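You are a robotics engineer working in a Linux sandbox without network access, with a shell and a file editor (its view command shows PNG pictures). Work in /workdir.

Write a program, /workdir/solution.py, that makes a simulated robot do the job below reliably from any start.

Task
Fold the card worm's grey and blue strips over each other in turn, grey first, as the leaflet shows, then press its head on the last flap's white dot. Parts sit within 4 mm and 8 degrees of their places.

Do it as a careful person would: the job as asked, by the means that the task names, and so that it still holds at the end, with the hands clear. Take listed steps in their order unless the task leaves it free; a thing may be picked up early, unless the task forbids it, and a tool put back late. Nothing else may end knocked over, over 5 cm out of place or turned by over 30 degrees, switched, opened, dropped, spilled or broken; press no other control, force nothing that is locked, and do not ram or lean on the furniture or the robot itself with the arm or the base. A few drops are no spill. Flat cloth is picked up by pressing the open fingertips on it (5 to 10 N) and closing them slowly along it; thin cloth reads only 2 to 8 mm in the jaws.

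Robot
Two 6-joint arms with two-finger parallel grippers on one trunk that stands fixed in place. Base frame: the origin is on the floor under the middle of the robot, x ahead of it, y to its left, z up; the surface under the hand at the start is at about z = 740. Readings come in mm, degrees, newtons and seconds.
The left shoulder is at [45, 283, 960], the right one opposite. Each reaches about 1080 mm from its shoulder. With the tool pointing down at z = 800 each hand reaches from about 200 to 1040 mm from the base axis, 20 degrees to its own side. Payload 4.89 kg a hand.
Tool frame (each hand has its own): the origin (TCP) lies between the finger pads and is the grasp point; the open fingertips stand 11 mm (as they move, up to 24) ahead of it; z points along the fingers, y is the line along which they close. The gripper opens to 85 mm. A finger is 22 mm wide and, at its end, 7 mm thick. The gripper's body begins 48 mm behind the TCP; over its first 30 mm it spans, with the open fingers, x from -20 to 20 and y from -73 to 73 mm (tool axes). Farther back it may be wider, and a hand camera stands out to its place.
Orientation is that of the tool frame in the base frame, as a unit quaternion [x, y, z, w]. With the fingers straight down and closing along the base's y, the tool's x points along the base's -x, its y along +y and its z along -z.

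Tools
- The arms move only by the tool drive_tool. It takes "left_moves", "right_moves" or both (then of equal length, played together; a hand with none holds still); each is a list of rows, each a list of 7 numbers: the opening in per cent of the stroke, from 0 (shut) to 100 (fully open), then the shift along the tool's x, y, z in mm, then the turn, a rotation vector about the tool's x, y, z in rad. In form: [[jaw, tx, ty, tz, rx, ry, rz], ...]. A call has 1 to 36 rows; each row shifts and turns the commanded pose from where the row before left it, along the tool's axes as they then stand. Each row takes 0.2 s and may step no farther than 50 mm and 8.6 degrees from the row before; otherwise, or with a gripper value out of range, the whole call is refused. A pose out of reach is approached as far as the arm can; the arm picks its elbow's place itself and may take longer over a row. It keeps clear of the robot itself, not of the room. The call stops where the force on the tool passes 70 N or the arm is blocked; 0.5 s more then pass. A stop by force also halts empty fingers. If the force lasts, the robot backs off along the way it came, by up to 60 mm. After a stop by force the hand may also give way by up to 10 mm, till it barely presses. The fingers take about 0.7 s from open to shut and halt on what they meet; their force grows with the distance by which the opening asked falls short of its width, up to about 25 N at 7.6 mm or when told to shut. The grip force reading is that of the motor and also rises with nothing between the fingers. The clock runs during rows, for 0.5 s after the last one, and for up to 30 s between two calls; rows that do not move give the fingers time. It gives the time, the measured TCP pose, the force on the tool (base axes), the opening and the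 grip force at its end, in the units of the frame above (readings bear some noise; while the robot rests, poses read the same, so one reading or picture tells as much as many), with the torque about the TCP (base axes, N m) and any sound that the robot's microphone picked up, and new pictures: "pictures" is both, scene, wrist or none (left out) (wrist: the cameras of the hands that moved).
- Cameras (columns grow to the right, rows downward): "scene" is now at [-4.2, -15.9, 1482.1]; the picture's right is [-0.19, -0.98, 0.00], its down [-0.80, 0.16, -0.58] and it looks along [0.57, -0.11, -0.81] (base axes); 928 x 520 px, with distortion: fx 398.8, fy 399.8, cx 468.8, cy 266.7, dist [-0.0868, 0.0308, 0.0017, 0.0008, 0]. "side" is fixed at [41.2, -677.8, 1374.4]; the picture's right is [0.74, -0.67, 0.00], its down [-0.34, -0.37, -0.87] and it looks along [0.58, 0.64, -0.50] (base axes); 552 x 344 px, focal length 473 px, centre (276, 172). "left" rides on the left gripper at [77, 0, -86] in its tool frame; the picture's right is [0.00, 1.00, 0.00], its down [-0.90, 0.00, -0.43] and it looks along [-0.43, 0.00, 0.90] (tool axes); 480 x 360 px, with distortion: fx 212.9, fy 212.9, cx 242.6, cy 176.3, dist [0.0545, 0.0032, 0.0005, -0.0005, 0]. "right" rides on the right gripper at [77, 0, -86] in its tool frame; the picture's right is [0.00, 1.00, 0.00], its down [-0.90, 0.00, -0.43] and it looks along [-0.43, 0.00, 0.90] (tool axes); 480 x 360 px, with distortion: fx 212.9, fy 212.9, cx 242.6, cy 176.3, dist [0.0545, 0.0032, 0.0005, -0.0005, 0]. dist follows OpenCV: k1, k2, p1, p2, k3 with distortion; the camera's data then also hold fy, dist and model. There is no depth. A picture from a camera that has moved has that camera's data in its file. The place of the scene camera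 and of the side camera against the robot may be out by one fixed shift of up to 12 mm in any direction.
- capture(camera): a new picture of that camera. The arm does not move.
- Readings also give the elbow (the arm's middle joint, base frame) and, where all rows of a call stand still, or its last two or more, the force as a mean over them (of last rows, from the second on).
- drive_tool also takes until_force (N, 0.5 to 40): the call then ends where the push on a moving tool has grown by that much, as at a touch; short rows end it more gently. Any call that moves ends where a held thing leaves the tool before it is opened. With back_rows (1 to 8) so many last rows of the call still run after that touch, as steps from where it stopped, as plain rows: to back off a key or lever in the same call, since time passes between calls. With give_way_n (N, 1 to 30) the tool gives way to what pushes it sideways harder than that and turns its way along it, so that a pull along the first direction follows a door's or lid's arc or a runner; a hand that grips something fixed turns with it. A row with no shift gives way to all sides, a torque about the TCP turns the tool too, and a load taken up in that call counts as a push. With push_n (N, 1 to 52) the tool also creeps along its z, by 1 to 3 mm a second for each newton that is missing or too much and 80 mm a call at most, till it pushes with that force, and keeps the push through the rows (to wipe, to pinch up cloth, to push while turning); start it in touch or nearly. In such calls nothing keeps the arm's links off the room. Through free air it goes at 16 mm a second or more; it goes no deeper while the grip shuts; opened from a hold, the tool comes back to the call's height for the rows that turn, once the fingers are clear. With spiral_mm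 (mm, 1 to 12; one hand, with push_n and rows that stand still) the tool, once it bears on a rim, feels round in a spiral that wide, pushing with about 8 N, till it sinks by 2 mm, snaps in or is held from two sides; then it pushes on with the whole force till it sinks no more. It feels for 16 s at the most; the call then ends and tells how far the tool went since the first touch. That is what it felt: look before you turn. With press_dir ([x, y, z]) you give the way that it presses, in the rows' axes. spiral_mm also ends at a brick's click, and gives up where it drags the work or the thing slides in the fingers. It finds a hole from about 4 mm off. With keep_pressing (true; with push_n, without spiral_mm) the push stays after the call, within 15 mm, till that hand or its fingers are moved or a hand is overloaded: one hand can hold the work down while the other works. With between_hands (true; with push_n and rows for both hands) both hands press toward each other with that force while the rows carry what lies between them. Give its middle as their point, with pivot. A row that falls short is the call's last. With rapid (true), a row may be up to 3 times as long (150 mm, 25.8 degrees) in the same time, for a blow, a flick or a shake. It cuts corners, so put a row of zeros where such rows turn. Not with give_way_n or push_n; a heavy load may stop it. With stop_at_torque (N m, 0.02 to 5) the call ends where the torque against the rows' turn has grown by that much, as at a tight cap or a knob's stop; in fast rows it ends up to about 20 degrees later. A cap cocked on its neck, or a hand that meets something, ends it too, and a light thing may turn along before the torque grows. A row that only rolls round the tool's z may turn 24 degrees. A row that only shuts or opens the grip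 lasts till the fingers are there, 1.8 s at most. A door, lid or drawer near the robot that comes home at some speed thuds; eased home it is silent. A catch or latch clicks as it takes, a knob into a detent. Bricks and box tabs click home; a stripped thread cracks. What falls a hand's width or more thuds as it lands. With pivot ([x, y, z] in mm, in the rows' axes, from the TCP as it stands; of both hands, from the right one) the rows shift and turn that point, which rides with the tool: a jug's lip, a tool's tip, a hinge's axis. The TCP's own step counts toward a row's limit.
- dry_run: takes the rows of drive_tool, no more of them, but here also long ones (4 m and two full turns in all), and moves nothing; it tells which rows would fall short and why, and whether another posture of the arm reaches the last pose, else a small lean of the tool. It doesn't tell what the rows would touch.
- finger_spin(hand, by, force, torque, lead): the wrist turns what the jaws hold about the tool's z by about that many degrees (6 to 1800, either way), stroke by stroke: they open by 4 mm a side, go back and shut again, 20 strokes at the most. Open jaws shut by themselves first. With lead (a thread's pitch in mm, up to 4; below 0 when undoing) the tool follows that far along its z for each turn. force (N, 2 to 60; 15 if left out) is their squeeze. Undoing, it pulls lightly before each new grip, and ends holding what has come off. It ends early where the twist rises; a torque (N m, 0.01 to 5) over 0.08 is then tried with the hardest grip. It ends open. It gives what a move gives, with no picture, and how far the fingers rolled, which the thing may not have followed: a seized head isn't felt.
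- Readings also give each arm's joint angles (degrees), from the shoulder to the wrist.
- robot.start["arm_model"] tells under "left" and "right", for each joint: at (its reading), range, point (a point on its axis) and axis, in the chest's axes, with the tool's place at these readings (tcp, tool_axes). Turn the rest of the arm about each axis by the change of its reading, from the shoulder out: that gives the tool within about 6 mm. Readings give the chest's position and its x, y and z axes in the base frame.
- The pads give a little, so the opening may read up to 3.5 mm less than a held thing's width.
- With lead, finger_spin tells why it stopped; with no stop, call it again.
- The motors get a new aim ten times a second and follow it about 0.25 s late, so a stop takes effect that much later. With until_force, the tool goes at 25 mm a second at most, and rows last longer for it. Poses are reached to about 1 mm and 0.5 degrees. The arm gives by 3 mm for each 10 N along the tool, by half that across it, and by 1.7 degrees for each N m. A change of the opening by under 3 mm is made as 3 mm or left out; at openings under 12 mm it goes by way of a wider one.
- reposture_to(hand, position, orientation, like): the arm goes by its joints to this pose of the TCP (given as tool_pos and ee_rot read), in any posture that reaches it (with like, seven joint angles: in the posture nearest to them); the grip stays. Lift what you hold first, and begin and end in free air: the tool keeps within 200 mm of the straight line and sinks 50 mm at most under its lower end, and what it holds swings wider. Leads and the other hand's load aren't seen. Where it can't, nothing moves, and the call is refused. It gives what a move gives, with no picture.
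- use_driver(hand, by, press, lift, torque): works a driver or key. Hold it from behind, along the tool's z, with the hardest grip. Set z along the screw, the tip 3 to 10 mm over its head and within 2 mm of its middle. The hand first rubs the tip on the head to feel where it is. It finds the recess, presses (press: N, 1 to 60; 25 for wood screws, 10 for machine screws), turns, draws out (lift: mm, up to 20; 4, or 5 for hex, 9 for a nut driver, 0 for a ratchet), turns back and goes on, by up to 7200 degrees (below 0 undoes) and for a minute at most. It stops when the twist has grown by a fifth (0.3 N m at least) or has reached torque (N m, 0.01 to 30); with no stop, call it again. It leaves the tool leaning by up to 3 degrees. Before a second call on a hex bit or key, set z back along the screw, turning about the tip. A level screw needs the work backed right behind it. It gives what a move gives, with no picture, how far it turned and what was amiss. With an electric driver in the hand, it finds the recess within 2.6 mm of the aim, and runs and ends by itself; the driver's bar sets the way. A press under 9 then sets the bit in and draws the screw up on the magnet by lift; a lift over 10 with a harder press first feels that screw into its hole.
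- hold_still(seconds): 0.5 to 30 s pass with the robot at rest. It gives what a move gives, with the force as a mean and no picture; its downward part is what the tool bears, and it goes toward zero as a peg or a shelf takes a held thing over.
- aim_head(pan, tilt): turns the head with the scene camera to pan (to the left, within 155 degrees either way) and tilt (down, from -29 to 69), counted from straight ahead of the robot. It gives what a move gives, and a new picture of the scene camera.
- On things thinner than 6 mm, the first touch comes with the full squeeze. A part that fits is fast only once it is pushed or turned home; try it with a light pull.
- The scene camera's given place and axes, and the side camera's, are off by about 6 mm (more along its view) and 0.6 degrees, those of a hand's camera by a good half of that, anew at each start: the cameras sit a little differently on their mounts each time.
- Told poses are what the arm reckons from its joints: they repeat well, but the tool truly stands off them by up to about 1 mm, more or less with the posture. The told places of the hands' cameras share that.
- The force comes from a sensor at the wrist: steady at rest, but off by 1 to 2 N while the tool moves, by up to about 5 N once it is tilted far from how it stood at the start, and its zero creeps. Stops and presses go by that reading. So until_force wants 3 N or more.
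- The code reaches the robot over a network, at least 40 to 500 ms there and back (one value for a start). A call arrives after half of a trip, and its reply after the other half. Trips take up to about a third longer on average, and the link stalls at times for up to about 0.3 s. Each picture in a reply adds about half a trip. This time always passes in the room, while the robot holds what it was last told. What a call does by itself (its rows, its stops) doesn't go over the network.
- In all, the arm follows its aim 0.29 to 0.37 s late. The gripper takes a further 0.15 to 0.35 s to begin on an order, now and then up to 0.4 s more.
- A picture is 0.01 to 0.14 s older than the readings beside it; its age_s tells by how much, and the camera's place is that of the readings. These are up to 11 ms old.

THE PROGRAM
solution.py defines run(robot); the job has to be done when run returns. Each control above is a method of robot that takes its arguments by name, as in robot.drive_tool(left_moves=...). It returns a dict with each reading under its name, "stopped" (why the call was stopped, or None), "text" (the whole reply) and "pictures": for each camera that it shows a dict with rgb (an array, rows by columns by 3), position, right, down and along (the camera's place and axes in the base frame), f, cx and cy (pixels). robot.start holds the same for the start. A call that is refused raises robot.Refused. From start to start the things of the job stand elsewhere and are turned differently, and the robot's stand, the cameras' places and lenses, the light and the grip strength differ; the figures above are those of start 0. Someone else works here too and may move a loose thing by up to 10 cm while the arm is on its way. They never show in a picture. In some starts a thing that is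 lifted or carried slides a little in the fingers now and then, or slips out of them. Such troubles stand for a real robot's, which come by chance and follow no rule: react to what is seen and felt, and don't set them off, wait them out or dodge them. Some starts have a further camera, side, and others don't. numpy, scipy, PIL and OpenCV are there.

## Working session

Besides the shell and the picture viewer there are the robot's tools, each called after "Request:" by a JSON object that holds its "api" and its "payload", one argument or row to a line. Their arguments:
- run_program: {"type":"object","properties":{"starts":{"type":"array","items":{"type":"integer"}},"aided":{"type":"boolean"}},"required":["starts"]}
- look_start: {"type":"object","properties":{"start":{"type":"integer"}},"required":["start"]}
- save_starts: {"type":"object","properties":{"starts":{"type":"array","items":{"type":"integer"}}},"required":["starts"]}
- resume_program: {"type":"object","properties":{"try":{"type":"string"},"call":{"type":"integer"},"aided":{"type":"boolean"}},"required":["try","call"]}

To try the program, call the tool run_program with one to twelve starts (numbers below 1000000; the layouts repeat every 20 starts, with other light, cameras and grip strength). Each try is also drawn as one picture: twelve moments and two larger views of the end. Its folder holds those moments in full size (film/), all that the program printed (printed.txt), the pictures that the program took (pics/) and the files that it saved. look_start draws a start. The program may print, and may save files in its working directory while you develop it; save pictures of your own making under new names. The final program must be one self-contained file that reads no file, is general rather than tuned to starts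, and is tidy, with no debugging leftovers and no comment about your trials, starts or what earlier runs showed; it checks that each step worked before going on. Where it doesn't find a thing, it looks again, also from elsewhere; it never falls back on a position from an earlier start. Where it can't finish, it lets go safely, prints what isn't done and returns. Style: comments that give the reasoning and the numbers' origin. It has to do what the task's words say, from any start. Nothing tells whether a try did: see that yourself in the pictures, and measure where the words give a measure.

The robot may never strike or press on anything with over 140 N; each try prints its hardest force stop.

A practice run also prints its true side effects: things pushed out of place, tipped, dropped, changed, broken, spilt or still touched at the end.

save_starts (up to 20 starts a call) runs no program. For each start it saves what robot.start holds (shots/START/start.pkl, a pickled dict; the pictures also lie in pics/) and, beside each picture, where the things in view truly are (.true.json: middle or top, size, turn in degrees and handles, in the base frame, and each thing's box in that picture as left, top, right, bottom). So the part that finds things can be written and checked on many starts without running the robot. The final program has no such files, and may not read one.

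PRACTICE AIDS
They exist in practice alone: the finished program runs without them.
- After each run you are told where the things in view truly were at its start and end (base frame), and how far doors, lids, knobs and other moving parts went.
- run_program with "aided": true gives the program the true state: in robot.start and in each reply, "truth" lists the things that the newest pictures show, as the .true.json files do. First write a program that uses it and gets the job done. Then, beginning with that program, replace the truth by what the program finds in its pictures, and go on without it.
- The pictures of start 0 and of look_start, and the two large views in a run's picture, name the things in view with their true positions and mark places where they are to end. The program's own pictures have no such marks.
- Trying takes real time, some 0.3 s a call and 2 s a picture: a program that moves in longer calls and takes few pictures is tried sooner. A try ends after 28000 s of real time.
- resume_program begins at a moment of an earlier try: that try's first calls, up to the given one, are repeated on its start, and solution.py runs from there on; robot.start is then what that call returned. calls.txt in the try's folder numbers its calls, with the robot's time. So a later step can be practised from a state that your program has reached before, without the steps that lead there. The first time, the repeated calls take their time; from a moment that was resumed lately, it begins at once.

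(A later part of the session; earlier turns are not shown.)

Request:
{"api": "run_program", "payload": {
  "starts": [210,202,206,215,205],
  "aided": true
}}

```text
start 210: the program ran to its end; ended at 772 s after 386 calls; force stops 0; side effects: none; picture: runs/060_start210/film.png
truly, at the start (base frame, mm): card worm middle [441.0, -23.0, 762.0], turned -92.0 degrees; worm head middle [334.0, 148.0, 772.0], turned 129.0 degrees; blue tape gun middle [564.0, 377.0, 769.0], turned 5.0 degrees; brown carton right top flap middle [630.0, 585.0, 745.0], turned to -0.0 degrees (shut 90.0, open 0.0); concertina leaflet middle [646.0, 14.0, 882.0], turned -92.0 degrees; brown carton back top flap middle [634.0, 620.0, 752.0], turned to 0.0 degrees (shut 90.0, open 0.0); brown carton right wall middle [540.0, 585.0, 745.0], turned to 2.0 degrees (shut 90.0, open 0.0); brown carton back wall middle [540.0, 620.0, 752.0], turned to 178.0 degrees (shut 90.0, open 0.0); carton leaflet middle [874.0, 695.0, 873.0], turned -90.0 degrees; card worm last grey flap middle [448.0, 181.0, 766.0], turned to -0.0 degrees (shut -180.0, open 0.0); brown carton right bottom flap middle [450.0, 585.0, 745.0], turned to -0.0 degrees (shut 90.0, open 0.0); card worm third grey flap middle [446.0, 126.0, 769.0], turned to -0.0 degrees (shut 180.0, open 0.0); brown carton back bottom flap middle [446.0, 620.0, 752.0], turned to 0.0 degrees (shut 90.0, open 0.0); concertina project board middle [487.0, 20.0, 744.0], turned -92.0 degrees
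truly, at the end (base frame, mm): card worm middle [394.0, -10.0, 762.0], turned -45.0 degrees; worm head middle [384.0, 0.0, 810.0], turned -45.0 degrees; brown carton right bottom flap middle [450.0, 585.0, 745.0], turned to -0.0 degrees (shut 90.0, open 0.0); brown carton back bottom flap middle [446.0, 620.0, 752.0], turned to 0.0 degrees (shut 90.0, open 0.0); brown carton right wall middle [540.0, 585.0, 745.0], turned to 2.0 degrees (shut 90.0, open 0.0); brown carton back wall middle [540.0, 620.0, 752.0], turned to 178.0 degrees (shut 90.0, open 0.0); blue tape gun middle [564.0, 377.0, 769.0], turned 5.0 degrees; brown carton right top flap middle [630.0, 585.0, 745.0], turned to -0.0 degrees (shut 90.0, open 0.0); brown carton back top flap middle [634.0, 620.0, 752.0], turned to 0.0 degrees (shut 90.0, open 0.0); brown carton front bottom flap middle [446.0, 790.0, 742.0], turned to 0.0 degrees (shut 90.0, open 0.0); brown carton left bottom flap middle [450.0, 825.0, 749.0], turned to 0.0 degrees (shut 90.0, open 0.0); brown carton left wall middle [540.0, 825.0, 749.0], turned to 2.0 degrees (shut 90.0, open 0.0); brown carton left top flap middle [630.0, 825.0, 749.0], turned to 0.0 degrees (shut 90.0, open 0.0)
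truly, parts that move: brown carton right top flap turns from 90 (shut) to 0 (open) degrees: -0 at the start, -0 to -0 on the way, -0 at the end; brown carton back top flap turns from 90 (shut) to 0 (open) degrees: 0 at the start, 0 to 0 on the way, 0 at the end; brown carton right wall turns from 90 (shut) to 0 (open) degrees: 2 at the start, 2 to 2 on the way, 2 at the end; brown carton back wall turns from 90 (shut) to 0 (open) degrees: 178 at the start, 178 to 178 on the way, 178 at the end; card worm last grey flap turns from -180 (shut) to 0 (open) degrees: -0 at the start, -181.7 to 0.2 on the way, -181.4 at the end; brown carton right bottom flap turns from 90 (shut) to 0 (open) degrees: -0 at the start, -0 to -0 on the way, -0 at the end; card worm third grey flap turns from 180 (shut) to 0 (open) degrees: -0 at the start, -0.6 to 181.4 on the way, 180.8 at the end; brown carton back bottom flap turns from 90 (shut) to 0 (open) degrees: 0 at the start, 0 to 0 on the way, 0 at the end
159 326s angle 145.0 | 179 179 145 0 0 0 0
164 330s angle 145.0 | 179 179 145 0 0 0 0
368 740s follows True
Done: seven folds, and the head is glued on the dot.
END 181 181 181 181 181 181 181 head [-0.6 -0. ] z [787.0, 834.0] yaw 0.0 tilt 1

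start 202: the program ran to its end; ended at 785 s after 361 calls; force stops 0; side effects: none; picture: runs/060_start202/film.png
truly, at the start (base frame, mm): card worm middle [491.0, -73.0, 762.0], turned -94.0 degrees; worm head middle [389.0, 83.0, 772.0], turned 31.0 degrees; card worm last grey flap middle [506.0, 131.0, 766.0], turned to -0.0 degrees (shut -180.0, open 0.0); card worm third grey flap middle [502.0, 76.0, 769.0], turned to -0.0 degrees (shut 180.0, open 0.0); concertina leaflet middle [691.0, 22.0, 882.0], turned -89.0 degrees; card worm second grey flap middle [499.0, 32.0, 771.0], turned to -0.7 degrees (shut -180.0, open 0.0); card worm first grey flap middle [495.0, -13.0, 773.0], turned to -2.2 degrees (shut 180.0, open 0.0); concertina project board middle [532.0, 19.0, 744.0], turned -89.0 degrees; blue tape gun middle [614.0, 377.0, 769.0], turned 5.0 degrees; card worm first blue flap middle [447.0, -55.0, 773.0], turned to -0.6 degrees (shut 180.0, open 0.0); card worm second blue flap middle [402.0, -52.0, 773.0], turned to -0.0 degrees (shut -180.0, open 0.0); card worm third blue flap middle [345.0, -48.0, 772.0], turned to -0.0 degrees (shut 180.0, open 0.0)
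truly, at the end (base frame, mm): card worm middle [438.0, -10.0, 762.0], turned -44.0 degrees; worm head middle [428.0, 1.0, 810.0], turned -44.0 degrees; brown carton right bottom flap middle [500.0, 585.0, 745.0], turned to -0.0 degrees (shut 90.0, open 0.0); brown carton back bottom flap middle [496.0, 620.0, 752.0], turned to 0.0 degrees (shut 90.0, open 0.0); brown carton right wall middle [590.0, 585.0, 745.0], turned to 2.0 degrees (shut 90.0, open 0.0); brown carton back wall middle [590.0, 620.0, 752.0], turned to 178.0 degrees (shut 90.0, open 0.0); blue tape gun middle [614.0, 377.0, 769.0], turned 5.0 degrees; brown carton right top flap middle [680.0, 585.0, 745.0], turned to -0.0 degrees (shut 90.0, open 0.0); brown carton back top flap middle [684.0, 620.0, 752.0], turned to 0.0 degrees (shut 90.0, open 0.0); brown carton front bottom flap middle [496.0, 790.0, 742.0], turned to 0.0 degrees (shut 90.0, open 0.0); brown carton left bottom flap middle [500.0, 825.0, 749.0], turned to 0.0 degrees (shut 90.0, open 0.0); brown carton left wall middle [590.0, 825.0, 749.0], turned to 2.0 degrees (shut 90.0, open 0.0); brown carton front top flap middle [684.0, 790.0, 742.0], turned to 0.0 degrees (shut 90.0, open 0.0); brown carton left top flap middle [680.0, 825.0, 749.0], turned to 0.0 degrees (shut 90.0, open 0.0)
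truly, parts that move: card worm last grey flap turns from -180 (shut) to 0 (open) degrees: -0 at the start, -181.8 to 0.3 on the way, -181.4 at the end; card worm third grey flap turns from 180 (shut) to 0 (open) degrees: -0 at the start, -1.4 to 181.3 on the way, 180.8 at the end; card worm second grey flap turns from -180 (shut) to 0 (open) degrees: -0.7 at the start, -181.1 to 1.8 on the way, -180.7 at the end; card worm first grey flap turns from 180 (shut) to 0 (open) degrees: -2.2 at the start, -2.2 to 184 on the way, 180.7 at the end; card worm first blue flap turns from 180 (shut) to 0 (open) degrees: -0.6 at the start, -0.7 to 181 on the way, 180.7 at the end; card worm second blue flap turns from -180 (shut) to 0 (open) degrees: -0 at the start, -181.8 to 0.7 on the way, -181.3 at the end; card worm third blue flap turns from 180 (shut) to 0 (open) degrees: -0 at the start, -0.1 to 180.9 on the way, 180.7 at the end; brown carton right bottom flap turns from 90 (shut) to 0 (open) degrees: -0 at the start, -0 to -0 on the way, -0 at the end
343 750s follows True
Done: seven folds, and the head is glued on the dot.
END 181 181 181 181 181 181 181 head [ 0.1 -1. ] z [787.0, 834.0] yaw 0.0 tilt 1

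start 206: the program ran to its end; ended at 862 s after 362 calls; force stops 0; side effects: none; picture: runs/060_start206/film.png
truly, at the start (base frame, mm): card worm middle [416.0, 91.0, 762.0], turned -59.0 degrees; worm head middle [422.0, -39.0, 772.0], turned 39.0 degrees; concertina leaflet middle [641.0, 83.0, 882.0], turned -87.0 degrees; blue tape gun middle [564.0, 427.0, 769.0], turned 5.0 degrees; card worm second grey flap middle [363.0, 181.0, 771.0], turned to -0.7 degrees (shut -180.0, open 0.0); card worm third grey flap middle [340.0, 220.0, 769.0], turned to -0.0 degrees (shut 180.0, open 0.0); card worm first grey flap middle [385.0, 142.0, 773.0], turned to -2.2 degrees (shut 180.0, open 0.0); card worm last grey flap middle [312.0, 267.0, 766.0], turned to -0.0 degrees (shut -180.0, open 0.0); concertina project board middle [482.0, 74.0, 744.0], turned -87.0 degrees; card worm first blue flap middle [370.0, 81.0, 773.0], turned to -0.6 degrees (shut 180.0, open 0.0)
truly, at the end (base frame, mm): card worm middle [387.0, -10.0, 762.0], turned -45.0 degrees; worm head middle [376.0, 1.0, 810.0], turned -45.0 degrees; blue tape gun middle [564.0, 427.0, 769.0], turned 5.0 degrees; brown carton right bottom flap middle [450.0, 635.0, 745.0], turned to -0.0 degrees (shut 90.0, open 0.0); brown carton right wall middle [540.0, 635.0, 745.0], turned to 2.0 degrees (shut 90.0, open 0.0); brown carton back bottom flap middle [446.0, 670.0, 752.0], turned to 0.0 degrees (shut 90.0, open 0.0); brown carton back wall middle [540.0, 670.0, 752.0], turned to 178.0 degrees (shut 90.0, open 0.0); brown carton right top flap middle [630.0, 635.0, 745.0], turned to -0.0 degrees (shut 90.0, open 0.0); brown carton back top flap middle [634.0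, 670.0, 752.0], turned to 0.0 degrees (shut 90.0, open 0.0); brown carton left bottom flap middle [450.0, 875.0, 749.0], turned to 0.0 degrees (shut 90.0, open 0.0); brown carton front top flap middle [634.0, 840.0, 742.0], turned to 0.0 degrees (shut 90.0, open 0.0); brown carton left wall middle [540.0, 875.0, 749.0], turned to 2.0 degrees (shut 90.0, open 0.0)
truly, parts that move: card worm second grey flap turns from -180 (shut) to 0 (open) degrees: -0.7 at the start, -181 to 1.8 on the way, -180.7 at the end; card worm third grey flap turns from 180 (shut) to 0 (open) degrees: -0 at the start, -0.8 to 181.4 on the way, 180.8 at the end; card worm first grey flap turns from 180 (shut) to 0 (open) degrees: -2.2 at the start, -2.2 to 184 on the way, 180.7 at the end; card worm last grey flap turns from -180 (shut) to 0 (open) degrees: -0 at the start, -181.8 to 0.1 on the way, -181.4 at the end; card worm first blue flap turns from 180 (shut) to 0 (open) degrees: -0.6 at the start, -0.8 to 181 on the way, 180.7 at the end; brown carton right bottom flap turns from 90 (shut) to 0 (open) degrees: -0 at the start, -0 to -0 on the way, -0 at the end; brown carton right wall turns from 90 (shut) to 0 (open) degrees: 2 at the start, 2 to 2 on the way, 2 at the end; brown carton back bottom flap turns from 90 (shut) to 0 (open) degrees: 0 at the start, 0 to 0 on the way, 0 at the end
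344 823s follows True
Done: seven folds, and the head is glued on the dot.
END 181 181 181 181 181 181 181 head [ 0.9 -0. ] z [787.0, 834.0] yaw 0.0 tilt 1

start 215: the program ran to its end; ended at 769 s after 363 calls; force stops 0; side effects: none; picture: runs/060_start215/film.png
truly, at the start (base frame, mm): card worm middle [388.0, -112.0, 762.0], turned 132.0 degrees; worm head middle [329.0, 123.0, 772.0], turned -95.0 degrees; card worm last grey flap middle [525.0, -264.0, 766.0], turned to -0.0 degrees (shut -180.0, open 0.0); card worm third grey flap middle [488.0, -224.0, 769.0], turned to -0.0 degrees (shut 180.0, open 0.0); concertina leaflet middle [673.0, -15.0, 882.0], turned -87.0 degrees; card worm second grey flap middle [458.0, -190.0, 771.0], turned to -0.7 degrees (shut -180.0, open 0.0); card worm third blue flap middle [508.0, -25.0, 772.0], turned to -0.0 degrees (shut 180.0, open 0.0); card worm first grey flap middle [428.0, -157.0, 773.0], turned to -2.2 degrees (shut 180.0, open 0.0); concertina project board middle [515.0, -24.0, 744.0], turned -87.0 degrees; blue tape gun middle [564.0, 327.0, 769.0], turned 5.0 degrees; card worm second blue flap middle [465.0, -63.0, 773.0], turned to -0.0 degrees (shut -180.0, open 0.0); card worm first blue flap middle [432.0, -93.0, 773.0], turned to -0.6 degrees (shut 180.0, open 0.0)
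truly, at the end (base frame, mm): card worm middle [417.0, -7.0, 762.0], turned -44.0 degrees; worm head middle [406.0, 4.0, 810.0], turned -44.0 degrees; brown carton back bottom flap middle [446.0, 570.0, 752.0], turned to 0.0 degrees (shut 90.0, open 0.0); brown carton right bottom flap middle [450.0, 535.0, 745.0], turned to -0.0 degrees (shut 90.0, open 0.0); brown carton back wall middle [540.0, 570.0, 752.0], turned to 178.0 degrees (shut 90.0, open 0.0); brown carton right wall middle [540.0, 535.0, 745.0], turned to 2.0 degrees (shut 90.0, open 0.0); brown carton right top flap middle [630.0, 535.0, 745.0], turned to -0.0 degrees (shut 90.0, open 0.0); brown carton back top flap middle [634.0, 570.0, 752.0], turned to 0.0 degrees (shut 90.0, open 0.0); blue tape gun middle [564.0, 327.0, 769.0], turned 5.0 degrees; brown carton front bottom flap middle [446.0, 740.0, 742.0], turned to 0.0 degrees (shut 90.0, open 0.0); brown carton left bottom flap middle [450.0, 775.0, 749.0], turned to 0.0 degrees (shut 90.0, open 0.0); brown carton left wall middle [540.0, 775.0, 749.0], turned to 2.0 degrees (shut 90.0, open 0.0); brown carton front top flap middle [634.0, 740.0, 742.0], turned to 0.0 degrees (shut 90.0, open 0.0); brown carton left top flap middle [630.0, 775.0, 749.0], turned to 0.0 degrees (shut 90.0, open 0.0); carton leaflet middle [874.0, 645.0, 873.0], turned -90.0 degrees
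truly, parts that move: card worm last grey flap turns from -180 (shut) to 0 (open) degrees: -0 at the start, -181.8 to -0 on the way, -181.4 at the end; card worm third grey flap turns from 180 (shut) to 0 (open) degrees: -0 at the start, -1.7 to 181.3 on the way, 180.8 at the end; card worm second grey flap turns from -180 (shut) to 0 (open) degrees: -0.7 at the start, -181 to 1.8 on the way, -180.7 at the end; card worm third blue flap turns from 180 (shut) to 0 (open) degrees: -0 at the start, -0 to 180.9 on the way, 180.6 at the end; card worm first grey flap turns from 180 (shut) to 0 (open) degrees: -2.2 at the start, -3.1 to 184 on the way, 180.7 at the end; card worm second blue flap turns from -180 (shut) to 0 (open) degrees: -0 at the start, -181.8 to 0.6 on the way, -181.3 at the end; card worm first blue flap turns from 180 (shut) to 0 (open) degrees: -0.6 at the start, -0.7 to 181 on the way, 180.7 at the end; brown carton back bottom flap turns from 90 (shut) to 0 (open) degrees: 0 at the start, 0 to 0 on the way, 0 at the end
345 735s follows True
Done: seven folds, and the head is glued on the dot.
END 181 181 181 181 181 181 181 head [ 0.9 -0.3] z [787.0, 834.0] yaw 0.0 tilt 1

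start 205: the program ran to its end; ended at 892 s after 381 calls; force stops 0; side effects: none; picture: runs/060_start205/film.png
truly, at the start (base frame, mm): card worm middle [452.0, -153.0, 762.0], turned 98.0 degrees; worm head middle [463.0, 8.0, 772.0], turned 151.0 degrees; blue tape gun middle [664.0, 227.0, 769.0], turned 5.0 degrees; card worm last grey flap middle [480.0, -355.0, 766.0], turned to -0.0 degrees (shut -180.0, open 0.0); card worm third grey flap middle [473.0, -301.0, 769.0], turned to -0.0 degrees (shut 180.0, open 0.0); card worm second grey flap middle [467.0, -256.0, 771.0], turned to -0.7 degrees (shut -180.0, open 0.0); card worm first grey flap middle [460.0, -212.0, 773.0], turned to -2.2 degrees (shut 180.0, open 0.0); concertina leaflet middle [765.0, -102.0, 882.0], turned -90.0 degrees; card worm second blue flap middle [543.0, -155.0, 773.0], turned to -0.0 degrees (shut -180.0, open 0.0); card worm first blue flap middle [499.0, -161.0, 773.0], turned to -0.6 degrees (shut 180.0, open 0.0); card worm third blue flap middle [600.0, -147.0, 772.0], turned to -0.0 degrees (shut 180.0, open 0.0); concertina project board middle [606.0, -102.0, 744.0], turned -90.0 degrees; brown carton right wall middle [640.0, 435.0, 745.0], turned to 2.0 degrees (shut 90.0, open 0.0); brown carton right bottom flap middle [550.0, 435.0, 745.0], turned to -0.0 degrees (shut 90.0, open 0.0); brown carton right top flap middle [730.0, 435.0, 745.0], turned to -0.0 degrees (shut 90.0, open 0.0); brown carton back wall middle [640.0, 470.0, 752.0], turned to 178.0 degrees (shut 90.0, open 0.0)
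truly, at the end (base frame, mm): card worm middle [510.0, -11.0, 762.0], turned -44.0 degrees; worm head middle [499.0, -1.0, 810.0], turned -45.0 degrees; brown carton back bottom flap middle [546.0, 470.0, 752.0], turned to 0.0 degrees (shut 90.0, open 0.0); brown carton right bottom flap middle [550.0, 435.0, 745.0], turned to -0.0 degrees (shut 90.0, open 0.0); brown carton front bottom flap middle [546.0, 640.0, 742.0], turned to 0.0 degrees (shut 90.0, open 0.0); brown carton back wall middle [640.0, 470.0, 752.0], turned to 178.0 degrees (shut 90.0, open 0.0); brown carton left bottom flap middle [550.0, 675.0, 749.0], turned to 0.0 degrees (shut 90.0, open 0.0); brown carton right wall middle [640.0, 435.0, 745.0], turned to 2.0 degrees (shut 90.0, open 0.0); brown carton left wall middle [640.0, 675.0, 749.0], turned to 2.0 degrees (shut 90.0, open 0.0); brown carton back top flap middle [734.0, 470.0, 752.0], turned to 0.0 degrees (shut 90.0, open 0.0); brown carton front top flap middle [734.0, 640.0, 742.0], turned to 0.0 degrees (shut 90.0, open 0.0); brown carton left top flap middle [730.0, 675.0, 749.0], turned to 0.0 degrees (shut 90.0, open 0.0); blue tape gun middle [664.0, 227.0, 769.0], turned 5.0 degrees
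truly, parts that move: card worm last grey flap turns from -180 (shut) to 0 (open) degrees: -0 at the start, -181.8 to -0 on the way, -181.4 at the end; card worm third grey flap turns from 180 (shut) to 0 (open) degrees: -0 at the start, -1.7 to 181.4 on the way, 180.8 at the end; card worm second grey flap turns from -180 (shut) to 0 (open) degrees: -0.7 at the start, -181.1 to 2 on the way, -180.7 at the end; card worm first grey flap turns from 180 (shut) to 0 (open) degrees: -2.2 at the start, -2.2 to 184 on the way, 180.7 at the end; card worm second blue flap turns from -180 (shut) to 0 (open) degrees: -0 at the start, -181.8 to 0.7 on the way, -181.3 at the end; card worm first blue flap turns from 180 (shut) to 0 (open) degrees: -0.6 at the start, -0.7 to 181 on the way, 180.7 at the end; card worm third blue flap turns from 180 (shut) to 0 (open) degrees: -0 at the start, -0.1 to 180.9 on the way, 180.7 at the end; brown carton right wall turns from 90 (shut) to 0 (open) degrees: 2 at the start, 2 to 2 on the way, 2 at the end
363 852s follows True
Done: seven folds, and the head is glued on the dot.
END 181 181 181 181 181 181 181 head [0.2 0.4] z [787.0, 834.0] yaw -1.0 tilt 1
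```

```bash
cd /workdir && cp worm.py solution.py
```

```text
(no output)
```

```bash
cd /workdir && cat > peek.py <<'E'
def run(robot):
    s = robot.start
    print(s.get("stopped"))
    for k in ("left_tool_pos","left_ft_force","left_ft_torque","left_grip_width","right_tool_pos","right_ft_force","right_ft_torque","right_grip_width","right_joint angles", "left_joint angles"):
        print(k, s.get(k), end="; ")
    for c in ("scene", "left", "right"):
        robot.capture(camera=c)
    try: robot.capture(camera="side")
    except Exception: pass
E
cp peek.py solution.py; sed -n '/^96 /,/^122 /p' runs/060_start210/trace.txt | cut -c1-230
```

```text
96 200.1 stand_by<turn_flap<fold r,l  | L [331.1, 51.5, 879.9] [1.0, 0.7, -0.5] 0.0 | R [432.3, -50.9, 880.8] [-3.0, -0.1, -0.5] 0.0
97 202.3 go<pin<turn_flap l  | L [369.3, 26.6, 806.7] [0.5, 0.4, -0.3] 0.0 | R [432.4, -50.8, 880.8] [-3.1, -0.2, 0.0] 0.0
98 205.3 creep<pin<turn_flap l,until_force=4 touch | L [369.7, 26.4, 796.1] [1.4, 0.0, -0.1] 0.0 | R [432.4, -50.8, 880.8] [-3.3, 0.2, 0.1] 0.0
99 207.7 press<pin<turn_flap l,push_n=14,keep_pressing=True  | L [369.6, 26.5, 796.0] [1.1, 0.2, 13.1] 0.0 | R [432.3, -50.8, 880.9] [-3.3, -0.5, -0.2] 0.0
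100 208.8 look<turn_flap<fold seconds=0.5  | L [369.6, 26.5, 796.0] [1.0, 0.2, 12.9] 0.0 | R [432.3, -50.8, 880.9] [-3.2, -0.5, -0.4] 0.0
   # worm (382.2 0.1 748.9 134.8) err 0.4 -0.4 0.8
102 210.5 go<raise_strip<turn_flap r  | L [369.5, 26.5, 796.0] [1.4, 0.2, 13.4] 0.0 | R [377.5, -91.4, 865.1] [-3.4, 1.2, 0.1] 0.0
103 212.5 grip<raise_strip<turn_flap r  | L [369.5, 26.5, 796.0] [0.8, 0.4, 12.8] 0.0 | R [377.1, -91.4, 865.2] [-3.4, 0.7, 0.1] 85.2
104 214.3 go<raise_strip<turn_flap r  | L [369.5, 26.5, 796.0] [0.7, 0.3, 13.0] 0.0 | R [339.5, -52.7, 796.0] [-4.3, 0.4, -0.2] 85.2
105 215.5 go<raise_strip<turn_flap r  | L [369.5, 26.5, 796.0] [1.1, 0.0, 12.5] 0.0 | R [325.6, -39.2, 796.4] [-3.4, 1.0, -0.5] 85.2
106 218.5 go<raise_strip<turn_flap r  | L [369.5, 26.5, 796.0] [1.0, 0.3, 12.7] 0.0 | R [338.3, -26.4, 841.5] [-4.0, 0.4, -0.4] 85.2
107 224.1 raise_strip<turn_flap<fold seconds=5  | L [369.5, 26.5, 796.0] [1.2, 0.4, 12.8] 0.0 | R [338.2, -26.4, 841.3] [-4.1, -0.2, -0.7] 85.2
108 226.5 go<raise_strip<turn_flap r  | L [369.5, 26.5, 796.0] [1.3, 0.1, 12.4] 0.0 | R [354.8, -49.6, 860.9] [-3.9, 0.7, 0.2] 85.2
109 228.3 grip<raise_strip<turn_flap r  | L [369.5, 26.5, 796.0] [1.2, 0.3, 12.8] 0.0 | R [354.4, -49.6, 861.1] [-4.2, 0.3, -0.2] 0.0
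110 231.1 go<turn_flap<fold r  | L [369.5, 26.5, 796.0] [1.1, 0.1, 12.7] 0.0 | R [352.8, -69.0, 777.0] [-4.2, 0.6, -0.1] 0.0
111 234.9 go<turn_flap<fold r  | L [369.5, 26.5, 796.0] [0.9, 0.2, 13.0] 0.0 | R [389.6, -32.8, 827.0] [-3.9, -0.2, 0.3] 0.0
112 236.1 ease<turn_flap<fold l  | L [369.5, 26.5, 798.8] [1.4, 0.1, -0.7] 0.0 | R [389.6, -32.8, 826.9] [-4.1, -0.3, 0.0] 0.0
113 237.5 go<pin<pin_leaf l  | L [346.0, 36.5, 791.5] [0.7, 0.4, -1.4] 0.0 | R [389.6, -32.8, 826.9] [-3.7, 0.0, -0.1] 0.0
114 240.3 creep<pin<pin_leaf l,until_force=4 touch | L [346.5, 36.7, 781.2] [1.3, -0.1, 0.3] 0.0 | R [389.6, -32.8, 826.9] [-3.7, -0.1, -0.2] 0.0
115 242.7 press<pin<pin_leaf l,push_n=14,keep_pressing=True  | L [346.3, 36.9, 781.1] [1.2, 0.1, 12.8] 0.0 | R [389.5, -32.8, 826.9] [-3.9, 0.0, -0.3] 0.0
116 244.9 go<turn_flap<fold r  | L [346.3, 36.9, 781.1] [1.4, -0.3, 12.9] 0.0 | R [401.0, -22.1, 808.5] [-4.1, 0.4, 0.4] 0.0
117 246.3 go<press_crease<turn_flap r  | L [346.3, 36.9, 781.1] [0.7, 0.4, 14.9] 0.0 | R [382.5, -35.1, 808.1] [-3.9, 0.5, 0.4] 0.0
118 249.2 creep<press_crease<turn_flap r,until_force=4 touch | L [346.3, 36.9, 781.1] [1.5, 0.1, 12.6] 0.0 | R [382.9, -35.2, 798.3] [-3.3, 0.9, 1.2] 0.0
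119 253.4 press<press_crease<turn_flap r,push_n=28,keep_pressing=False  | L [346.3, 37.0, 781.1] [2.4, 0.3, 15.2] 0.0 | R [385.6, -35.1, 796.9] [-7.7, -2.4, 30.3] 0.0
120 255.2 ease<press_crease<turn_flap r  | L [346.4, 37.0, 781.1] [1.6, -0.2, 13.2] 0.0 | R [383.8, -34.0, 813.6] [-3.8, 0.6, -0.7] 0.0
121 256.4 go<turn_flap<fold r  | L [346.4, 37.0, 781.1] [1.4, 0.4, 15.7] 0.0 | R [404.5, -65.2, 827.9] [-3.9, 0.7, -0.3] 0.0
122 257.9 ease<turn_flap<fold l  | L [340.9, 42.7, 790.4] [1.4, 0.4, -1.1] 0.0 | R [404.6, -65.0, 827.8] [-4.2, 0.5, -0.6] 0.0
```

Request:
{"api": "resume_program", "payload": {
  "try": "059_start210",
  "call": 110
}}

```text
start 210: the program ran to its end; ended at 233 s after 4 calls; force stops 1, the hardest at 70 N; side effects: worm card grey1 is still touched; picture: runs/061_start210/film.png
truly, at the start (base frame, mm): card worm middle [441.0, -23.0, 762.0], turned -92.0 degrees; worm head middle [334.0, 148.0, 772.0], turned 129.0 degrees; blue tape gun middle [564.0, 377.0, 769.0], turned 5.0 degrees; brown carton right top flap middle [630.0, 585.0, 745.0], turned to -0.0 degrees (shut 90.0, open 0.0); concertina leaflet middle [646.0, 14.0, 882.0], turned -92.0 degrees; brown carton back top flap middle [634.0, 620.0, 752.0], turned to 0.0 degrees (shut 90.0, open 0.0); brown carton right wall middle [540.0, 585.0, 745.0], turned to 2.0 degrees (shut 90.0, open 0.0); brown carton back wall middle [540.0, 620.0, 752.0], turned to 178.0 degrees (shut 90.0, open 0.0); carton leaflet middle [874.0, 695.0, 873.0], turned -90.0 degrees; card worm last grey flap middle [448.0, 181.0, 766.0], turned to -0.0 degrees (shut -180.0, open 0.0); brown carton right bottom flap middle [450.0, 585.0, 745.0], turned to -0.0 degrees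 (shut 90.0, open 0.0); card worm third grey flap middle [446.0, 126.0, 769.0], turned to -0.0 degrees (shut 180.0, open 0.0); brown carton back bottom flap middle [446.0, 620.0, 752.0], turned to 0.0 degrees (shut 90.0, open 0.0); concertina project board middle [487.0, 20.0, 744.0], turned -92.0 degrees
truly, at the end (base frame, mm): card worm middle [393.0, -10.0, 762.0], turned -46.0 degrees; worm head middle [438.0, -172.0, 772.0], turned 129.0 degrees; card worm first grey flap middle [383.0, 1.0, 774.0], turned to 184.0 degrees (shut 180.0, open 0.0); card worm first blue flap middle [353.0, -29.0, 787.0], turned to 34.3 degrees (shut 180.0, open 0.0); card worm second blue flap middle [326.0, -55.0, 812.0], turned to 0.2 degrees (shut -180.0, open 0.0); card worm second grey flap middle [414.0, -31.0, 770.0], turned to 1.8 degrees (shut -180.0, open 0.0); card worm third grey flap middle [445.0, -64.0, 766.0], turned to 0.5 degrees (shut 180.0, open 0.0); card worm third blue flap middle [292.0, -88.0, 845.0], turned to 0.0 degrees (shut 180.0, open 0.0); card worm last grey flap middle [483.0, -102.0, 760.0], turned to 0.0 degrees (shut -180.0, open 0.0); concertina project board middle [487.0, 20.0, 744.0], turned -92.0 degrees; concertina leaflet middle [646.0, 14.0, 882.0], turned -92.0 degrees; blue tape gun middle [564.0, 377.0, 769.0], turned 5.0 degrees
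truly, parts that move: brown carton right top flap turns from 90 (shut) to 0 (open) degrees: -0 at the start, -0 to -0 on the way, -0 at the end; brown carton back top flap turns from 90 (shut) to 0 (open) degrees: 0 at the start, 0 to 0 on the way, 0 at the end; brown carton right wall turns from 90 (shut) to 0 (open) degrees: 2 at the start, 2 to 2 on the way, 2 at the end; brown carton back wall turns from 90 (shut) to 0 (open) degrees: 178 at the start, 178 to 178 on the way, 178 at the end; card worm last grey flap turns from -180 (shut) to 0 (open) degrees: -0 at the start, -0 to -0 on the way, 0 at the end; brown carton right bottom flap turns from 90 (shut) to 0 (open) degrees: -0 at the start, -0 to -0 on the way, -0 at the end; card worm third grey flap turns from 180 (shut) to 0 (open) degrees: -0 at the start, -0 to 0.5 on the way, 0.5 at the end; brown carton back bottom flap turns from 90 (shut) to 0 (open) degrees: 0 at the start, 0 to 0 on the way, 0 at the end
stopped in row 9 (right hand): the force on the tool passed its limit at 70 N (the readings are from after the stop); the commanded pose is now the measured one
left_tool_pos [371.7, 27.1, 796.2]; left_ft_force [0.0, 0.6, 0.9]; left_ft_torque [-0.14, 0.01, -0.08]; left_grip_width 0.0; right_tool_pos [374.6, -90.9, 795.6]; right_ft_force [-4.7, 1.1, 2.6]; right_ft_torque [-0.25, -0.57, -0.26]; right_grip_width 0.0; right_joint angles [8.8, 23.9, 0.0, 124.6, 117.2, 53.7, -45.9]; left_joint angles [30.7, 41.2, 0.0, 146.3, 233.1, 79.3, 79.4];
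```

Request:
{"api": "resume_program", "payload": {
  "try": "059_start202",
  "call": 278
}}

```text
start 202: the program ran to its end; ended at 620 s after 4 calls; force stops 0; side effects: worm card is still touched; picture: runs/062_start202/film.png
truly, at the start (base frame, mm): card worm middle [491.0, -73.0, 762.0], turned -94.0 degrees; worm head middle [389.0, 83.0, 772.0], turned 31.0 degrees; card worm last grey flap middle [506.0, 131.0, 766.0], turned to -0.0 degrees (shut -180.0, open 0.0); card worm third grey flap middle [502.0, 76.0, 769.0], turned to -0.0 degrees (shut 180.0, open 0.0); concertina leaflet middle [691.0, 22.0, 882.0], turned -89.0 degrees; card worm second grey flap middle [499.0, 32.0, 771.0], turned to -0.7 degrees (shut -180.0, open 0.0); card worm first grey flap middle [495.0, -13.0, 773.0], turned to -2.2 degrees (shut 180.0, open 0.0); concertina project board middle [532.0, 19.0, 744.0], turned -89.0 degrees; blue tape gun middle [614.0, 377.0, 769.0], turned 5.0 degrees; card worm first blue flap middle [447.0, -55.0, 773.0], turned to -0.6 degrees (shut 180.0, open 0.0); card worm second blue flap middle [402.0, -52.0, 773.0], turned to -0.0 degrees (shut -180.0, open 0.0); card worm third blue flap middle [345.0, -48.0, 772.0], turned to -0.0 degrees (shut 180.0, open 0.0)
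truly, at the end (base frame, mm): card worm middle [415.0, 0.0, 762.0], turned -45.0 degrees; worm head middle [367.0, -175.0, 772.0], turned 30.0 degrees; card worm last grey flap middle [432.0, -17.0, 817.0], turned to -61.7 degrees (shut -180.0, open 0.0); card worm second blue flap middle [405.0, 11.0, 784.0], turned to -176.8 degrees (shut -180.0, open 0.0); card worm second grey flap middle [405.0, 11.0, 781.0], turned to -177.7 degrees (shut -180.0, open 0.0); card worm first blue flap middle [405.0, 11.0, 778.0], turned to 178.5 degrees (shut 180.0, open 0.0); card worm first grey flap middle [405.0, 11.0, 776.0], turned to 179.3 degrees (shut 180.0, open 0.0); card worm third grey flap middle [405.0, 11.0, 786.0], turned to 176.3 degrees (shut 180.0, open 0.0); card worm third blue flap middle [413.0, 19.0, 795.0], turned to 167.1 degrees (shut 180.0, open 0.0); concertina project board middle [533.0, 19.0, 744.0], turned -89.0 degrees; concertina leaflet middle [691.0, 22.0, 882.0], turned -89.0 degrees; blue tape gun middle [614.0, 377.0, 769.0], turned 5.0 degrees
truly, parts that move: card worm last grey flap turns from -180 (shut) to 0 (open) degrees: -0 at the start, -119.4 to 0.2 on the way, -61.7 at the end; card worm third grey flap turns from 180 (shut) to 0 (open) degrees: -0 at the start, -2.1 to 181.4 on the way, 176.3 at the end; card worm second grey flap turns from -180 (shut) to 0 (open) degrees: -0.7 at the start, -181 to 1.8 on the way, -177.7 at the end; card worm first grey flap turns from 180 (shut) to 0 (open) degrees: -2.2 at the start, -2.2 to 184 on the way, 179.3 at the end; card worm first blue flap turns from 180 (shut) to 0 (open) degrees: -0.6 at the start, -0.6 to 181 on the way, 178.5 at the end; card worm second blue flap turns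 from -180 (shut) to 0 (open) degrees: -0 at the start, -181.8 to 0.6 on the way, -176.8 at the end; card worm third blue flap turns from 180 (shut) to 0 (open) degrees: -0 at the start, -0.3 to 180.9 on the way, 167.1 at the end; brown carton right bottom flap turns from 90 (shut) to 0 (open) degrees: -0 at the start, -0 to -0 on the way, -0 at the end
None
left_tool_pos [460.8, 1.3, 803.6]; left_ft_force [-0.3, -3.1, 0.2]; left_ft_torque [0.35, 0.03, -0.18]; left_grip_width 0.0; right_tool_pos [390.3, -34.4, 781.0]; right_ft_force [-2.8, 0.0, 14.7]; right_ft_torque [-0.11, 0.26, 0.06]; right_grip_width 0.0; right_joint angles [28.0, 44.3, 0.0, 144.9, 234.3, 77.7, 77.9]; left_joint angles [16.9, 34.8, 0.0, 103.1, 110.0, 51.6, -36.6];
```

```bash
cd /workdir && cp worm.py solution.py && ls runs | tail -3
```

```text
060_start215
061_start210
062_start202
```

```bash
cd /workdir && ls runs/061_start210/pics runs/062_start202/pics | grep png | tr '\n' ' '; python3 - <<'E'
from PIL import Image, ImageDraw
import glob
im=Image.new('RGB',(1440,720))
for r,d in enumerate(('runs/061_start210','runs/062_start202')):
    for c,n in enumerate(('scene','left','right')):
        f=sorted(glob.glob(d+'/pics/*_%s.png'%n))[-1]
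        p=Image.open(f).convert('RGB')
        if n=='scene': p=p.crop((380,160,620,340))
        p=p.resize((480,360),Image.LANCZOS)
        ImageDraw.Draw(p).text((4,4),f[5:],fill=(255,255,0))
        im.paste(p,(c*480,r*360))
im.save('chk_stop.png')
E
```

```text
140_scene.png 141_left.png 142_right.png 143_side.png 326_scene.png 327_left.png 328_right.png 329_side.png 
```

View /workdir/chk_stop.png

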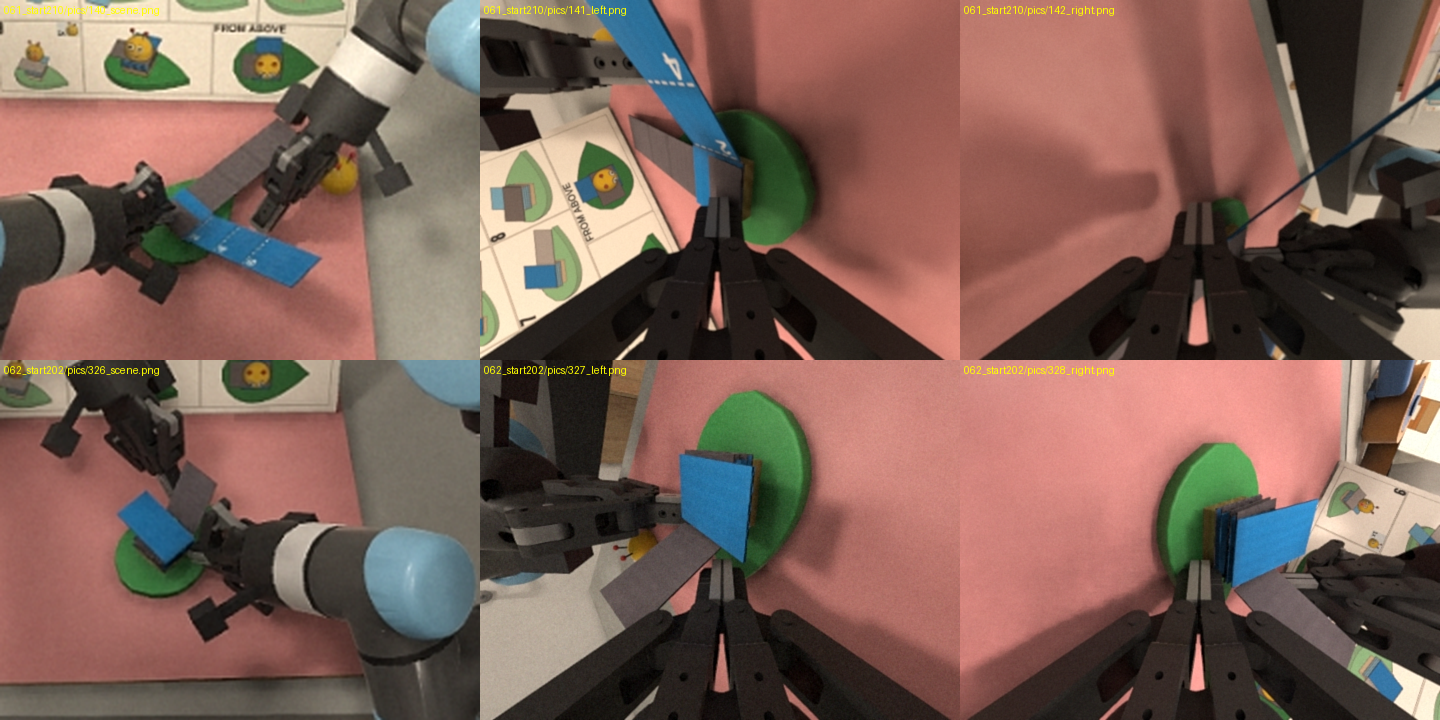

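```bash
cd /workdir && cat > solution.py <<'E'
def run(robot):
    s = robot.start
    for k in ("stopped","left_tool_pos","left_ft_force","right_tool_pos","right_ft_force"):
        print(k, s.get(k), end="; ")
    for c in ("scene", "left", "right"):
        robot.capture(camera=c)
E
```

```text
(no output)
```

Request:
{"api": "resume_program", "payload": {
  "try": "059_start202",
  "call": 272
}}

```text
start 202: the program ran to its end; ended at 606 s after 3 calls; force stops 0; side effects: worm card grey4 is still touched; worm card blue3 is still touched; picture: runs/063_start202/film.png
truly, at the start (base frame, mm): card worm middle [491.0, -73.0, 762.0], turned -94.0 degrees; worm head middle [389.0, 83.0, 772.0], turned 31.0 degrees; card worm last grey flap middle [506.0, 131.0, 766.0], turned to -0.0 degrees (shut -180.0, open 0.0); card worm third grey flap middle [502.0, 76.0, 769.0], turned to -0.0 degrees (shut 180.0, open 0.0); concertina leaflet middle [691.0, 22.0, 882.0], turned -89.0 degrees; card worm second grey flap middle [499.0, 32.0, 771.0], turned to -0.7 degrees (shut -180.0, open 0.0); card worm first grey flap middle [495.0, -13.0, 773.0], turned to -2.2 degrees (shut 180.0, open 0.0); concertina project board middle [532.0, 19.0, 744.0], turned -89.0 degrees; blue tape gun middle [614.0, 377.0, 769.0], turned 5.0 degrees; card worm first blue flap middle [447.0, -55.0, 773.0], turned to -0.6 degrees (shut 180.0, open 0.0); card worm second blue flap middle [402.0, -52.0, 773.0], turned to -0.0 degrees (shut -180.0, open 0.0); card worm third blue flap middle [345.0, -48.0, 772.0], turned to -0.0 degrees (shut 180.0, open 0.0)
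truly, at the end (base frame, mm): card worm middle [422.0, -1.0, 762.0], turned -54.0 degrees; worm head middle [367.0, -175.0, 772.0], turned 30.0 degrees; card worm last grey flap middle [425.0, -5.0, 820.0], turned to -98.1 degrees (shut -180.0, open 0.0); card worm third grey flap middle [413.0, 11.0, 785.0], turned to 177.9 degrees (shut 180.0, open 0.0); card worm second blue flap middle [413.0, 11.0, 783.0], turned to -178.1 degrees (shut -180.0, open 0.0); card worm second grey flap middle [413.0, 11.0, 780.0], turned to -178.8 degrees (shut -180.0, open 0.0); card worm first blue flap middle [413.0, 11.0, 778.0], turned to 178.5 degrees (shut 180.0, open 0.0); card worm first grey flap middle [414.0, 11.0, 776.0], turned to 179.3 degrees (shut 180.0, open 0.0); card worm third blue flap middle [423.0, 18.0, 790.0], turned to 175.5 degrees (shut 180.0, open 0.0); concertina project board middle [533.0, 19.0, 744.0], turned -89.0 degrees; concertina leaflet middle [691.0, 22.0, 882.0], turned -89.0 degrees; blue tape gun middle [614.0, 377.0, 769.0], turned 5.0 degrees
truly, parts that move: card worm last grey flap turns from -180 (shut) to 0 (open) degrees: -0 at the start, -119.4 to 0.2 on the way, -98.1 at the end; card worm third grey flap turns from 180 (shut) to 0 (open) degrees: -0 at the start, -2.1 to 181.4 on the way, 177.9 at the end; card worm second grey flap turns from -180 (shut) to 0 (open) degrees: -0.7 at the start, -181 to 1.8 on the way, -178.8 at the end; card worm first grey flap turns from 180 (shut) to 0 (open) degrees: -2.2 at the start, -2.2 to 184 on the way, 179.3 at the end; card worm first blue flap turns from 180 (shut) to 0 (open) degrees: -0.6 at the start, -0.6 to 181 on the way, 178.5 at the end; card worm second blue flap turns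 from -180 (shut) to 0 (open) degrees: -0 at the start, -181.8 to 0.6 on the way, -178.1 at the end; card worm third blue flap turns from 180 (shut) to 0 (open) degrees: -0 at the start, -0.3 to 180.9 on the way, 175.5 at the end; brown carton right bottom flap turns from 90 (shut) to 0 (open) degrees: -0 at the start, -0 to -0 on the way, -0 at the end
stopped None; left_tool_pos [458.8, 8.2, 836.4]; left_ft_force [0.1, -3.4, -0.5]; right_tool_pos [398.9, -11.9, 808.9]; right_ft_force [0.0, 0.7, 1.5];
```

Request:
{"api": "resume_program", "payload": {
  "try": "059_start202",
  "call": 271
}}

```text
start 202: the program ran to its end; ended at 604 s after 3 calls; force stops 0; side effects: worm card grey4 is still touched; worm card blue3 is still touched; picture: runs/064_start202/film.png
truly, at the start (base frame, mm): card worm middle [491.0, -73.0, 762.0], turned -94.0 degrees; worm head middle [389.0, 83.0, 772.0], turned 31.0 degrees; card worm last grey flap middle [506.0, 131.0, 766.0], turned to -0.0 degrees (shut -180.0, open 0.0); card worm third grey flap middle [502.0, 76.0, 769.0], turned to -0.0 degrees (shut 180.0, open 0.0); concertina leaflet middle [691.0, 22.0, 882.0], turned -89.0 degrees; card worm second grey flap middle [499.0, 32.0, 771.0], turned to -0.7 degrees (shut -180.0, open 0.0); card worm first grey flap middle [495.0, -13.0, 773.0], turned to -2.2 degrees (shut 180.0, open 0.0); concertina project board middle [532.0, 19.0, 744.0], turned -89.0 degrees; blue tape gun middle [614.0, 377.0, 769.0], turned 5.0 degrees; card worm first blue flap middle [447.0, -55.0, 773.0], turned to -0.6 degrees (shut 180.0, open 0.0); card worm second blue flap middle [402.0, -52.0, 773.0], turned to -0.0 degrees (shut -180.0, open 0.0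); card worm third blue flap middle [345.0, -48.0, 772.0], turned to -0.0 degrees (shut 180.0, open 0.0)
truly, at the end (base frame, mm): card worm middle [435.0, -10.0, 762.0], turned -45.0 degrees; worm head middle [367.0, -175.0, 772.0], turned 30.0 degrees; card worm last grey flap middle [431.0, -5.0, 814.0], turned to -119.6 degrees (shut -180.0, open 0.0); card worm third grey flap middle [425.0, 1.0, 783.0], turned to 180.7 degrees (shut 180.0, open 0.0); card worm second blue flap middle [425.0, 1.0, 781.0], turned to -181.7 degrees (shut -180.0, open 0.0); card worm second grey flap middle [425.0, 1.0, 779.0], turned to -180.9 degrees (shut -180.0, open 0.0); card worm first blue flap middle [425.0, 1.0, 777.0], turned to 180.7 degrees (shut 180.0, open 0.0); card worm first grey flap middle [425.0, 1.0, 775.0], turned to 180.8 degrees (shut 180.0, open 0.0); card worm third blue flap middle [434.0, 10.0, 785.0], turned to 179.7 degrees (shut 180.0, open 0.0); concertina project board middle [533.0, 19.0, 744.0], turned -89.0 degrees; concertina leaflet middle [691.0, 22.0, 882.0], turned -89.0 degrees; blue tape gun middle [614.0, 377.0, 769.0], turned 5.0 degrees
truly, parts that move: card worm last grey flap turns from -180 (shut) to 0 (open) degrees: -0 at the start, -119.6 to 0.2 on the way, -119.6 at the end; card worm third grey flap turns from 180 (shut) to 0 (open) degrees: -0 at the start, -2.1 to 181.4 on the way, 180.7 at the end; card worm second grey flap turns from -180 (shut) to 0 (open) degrees: -0.7 at the start, -181 to 1.8 on the way, -180.9 at the end; card worm first grey flap turns from 180 (shut) to 0 (open) degrees: -2.2 at the start, -2.2 to 184 on the way, 180.8 at the end; card worm first blue flap turns from 180 (shut) to 0 (open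) degrees: -0.6 at the start, -0.6 to 181 on the way, 180.7 at the end; card worm second blue flap turns from -180 (shut) to 0 (open) degrees: -0 at the start, -181.8 to 0.6 on the way, -181.7 at the end; card worm third blue flap turns from 180 (shut) to 0 (open) degrees: -0 at the start, -0.3 to 180.9 on the way, 179.7 at the end; brown carton right bottom flap turns from 90 (shut) to 0 (open) degrees: -0 at the start, -0 to -0 on the way, -0 at the end
stopped None; left_tool_pos [458.9, 8.3, 836.6]; left_ft_force [0.3, -3.5, -0.4]; right_tool_pos [398.9, -12.0, 805.3]; right_ft_force [-0.1, -0.5, 13.5];
```

```bash
cd /workdir && cp worm.py solution.py
```

```text
(no output)
```

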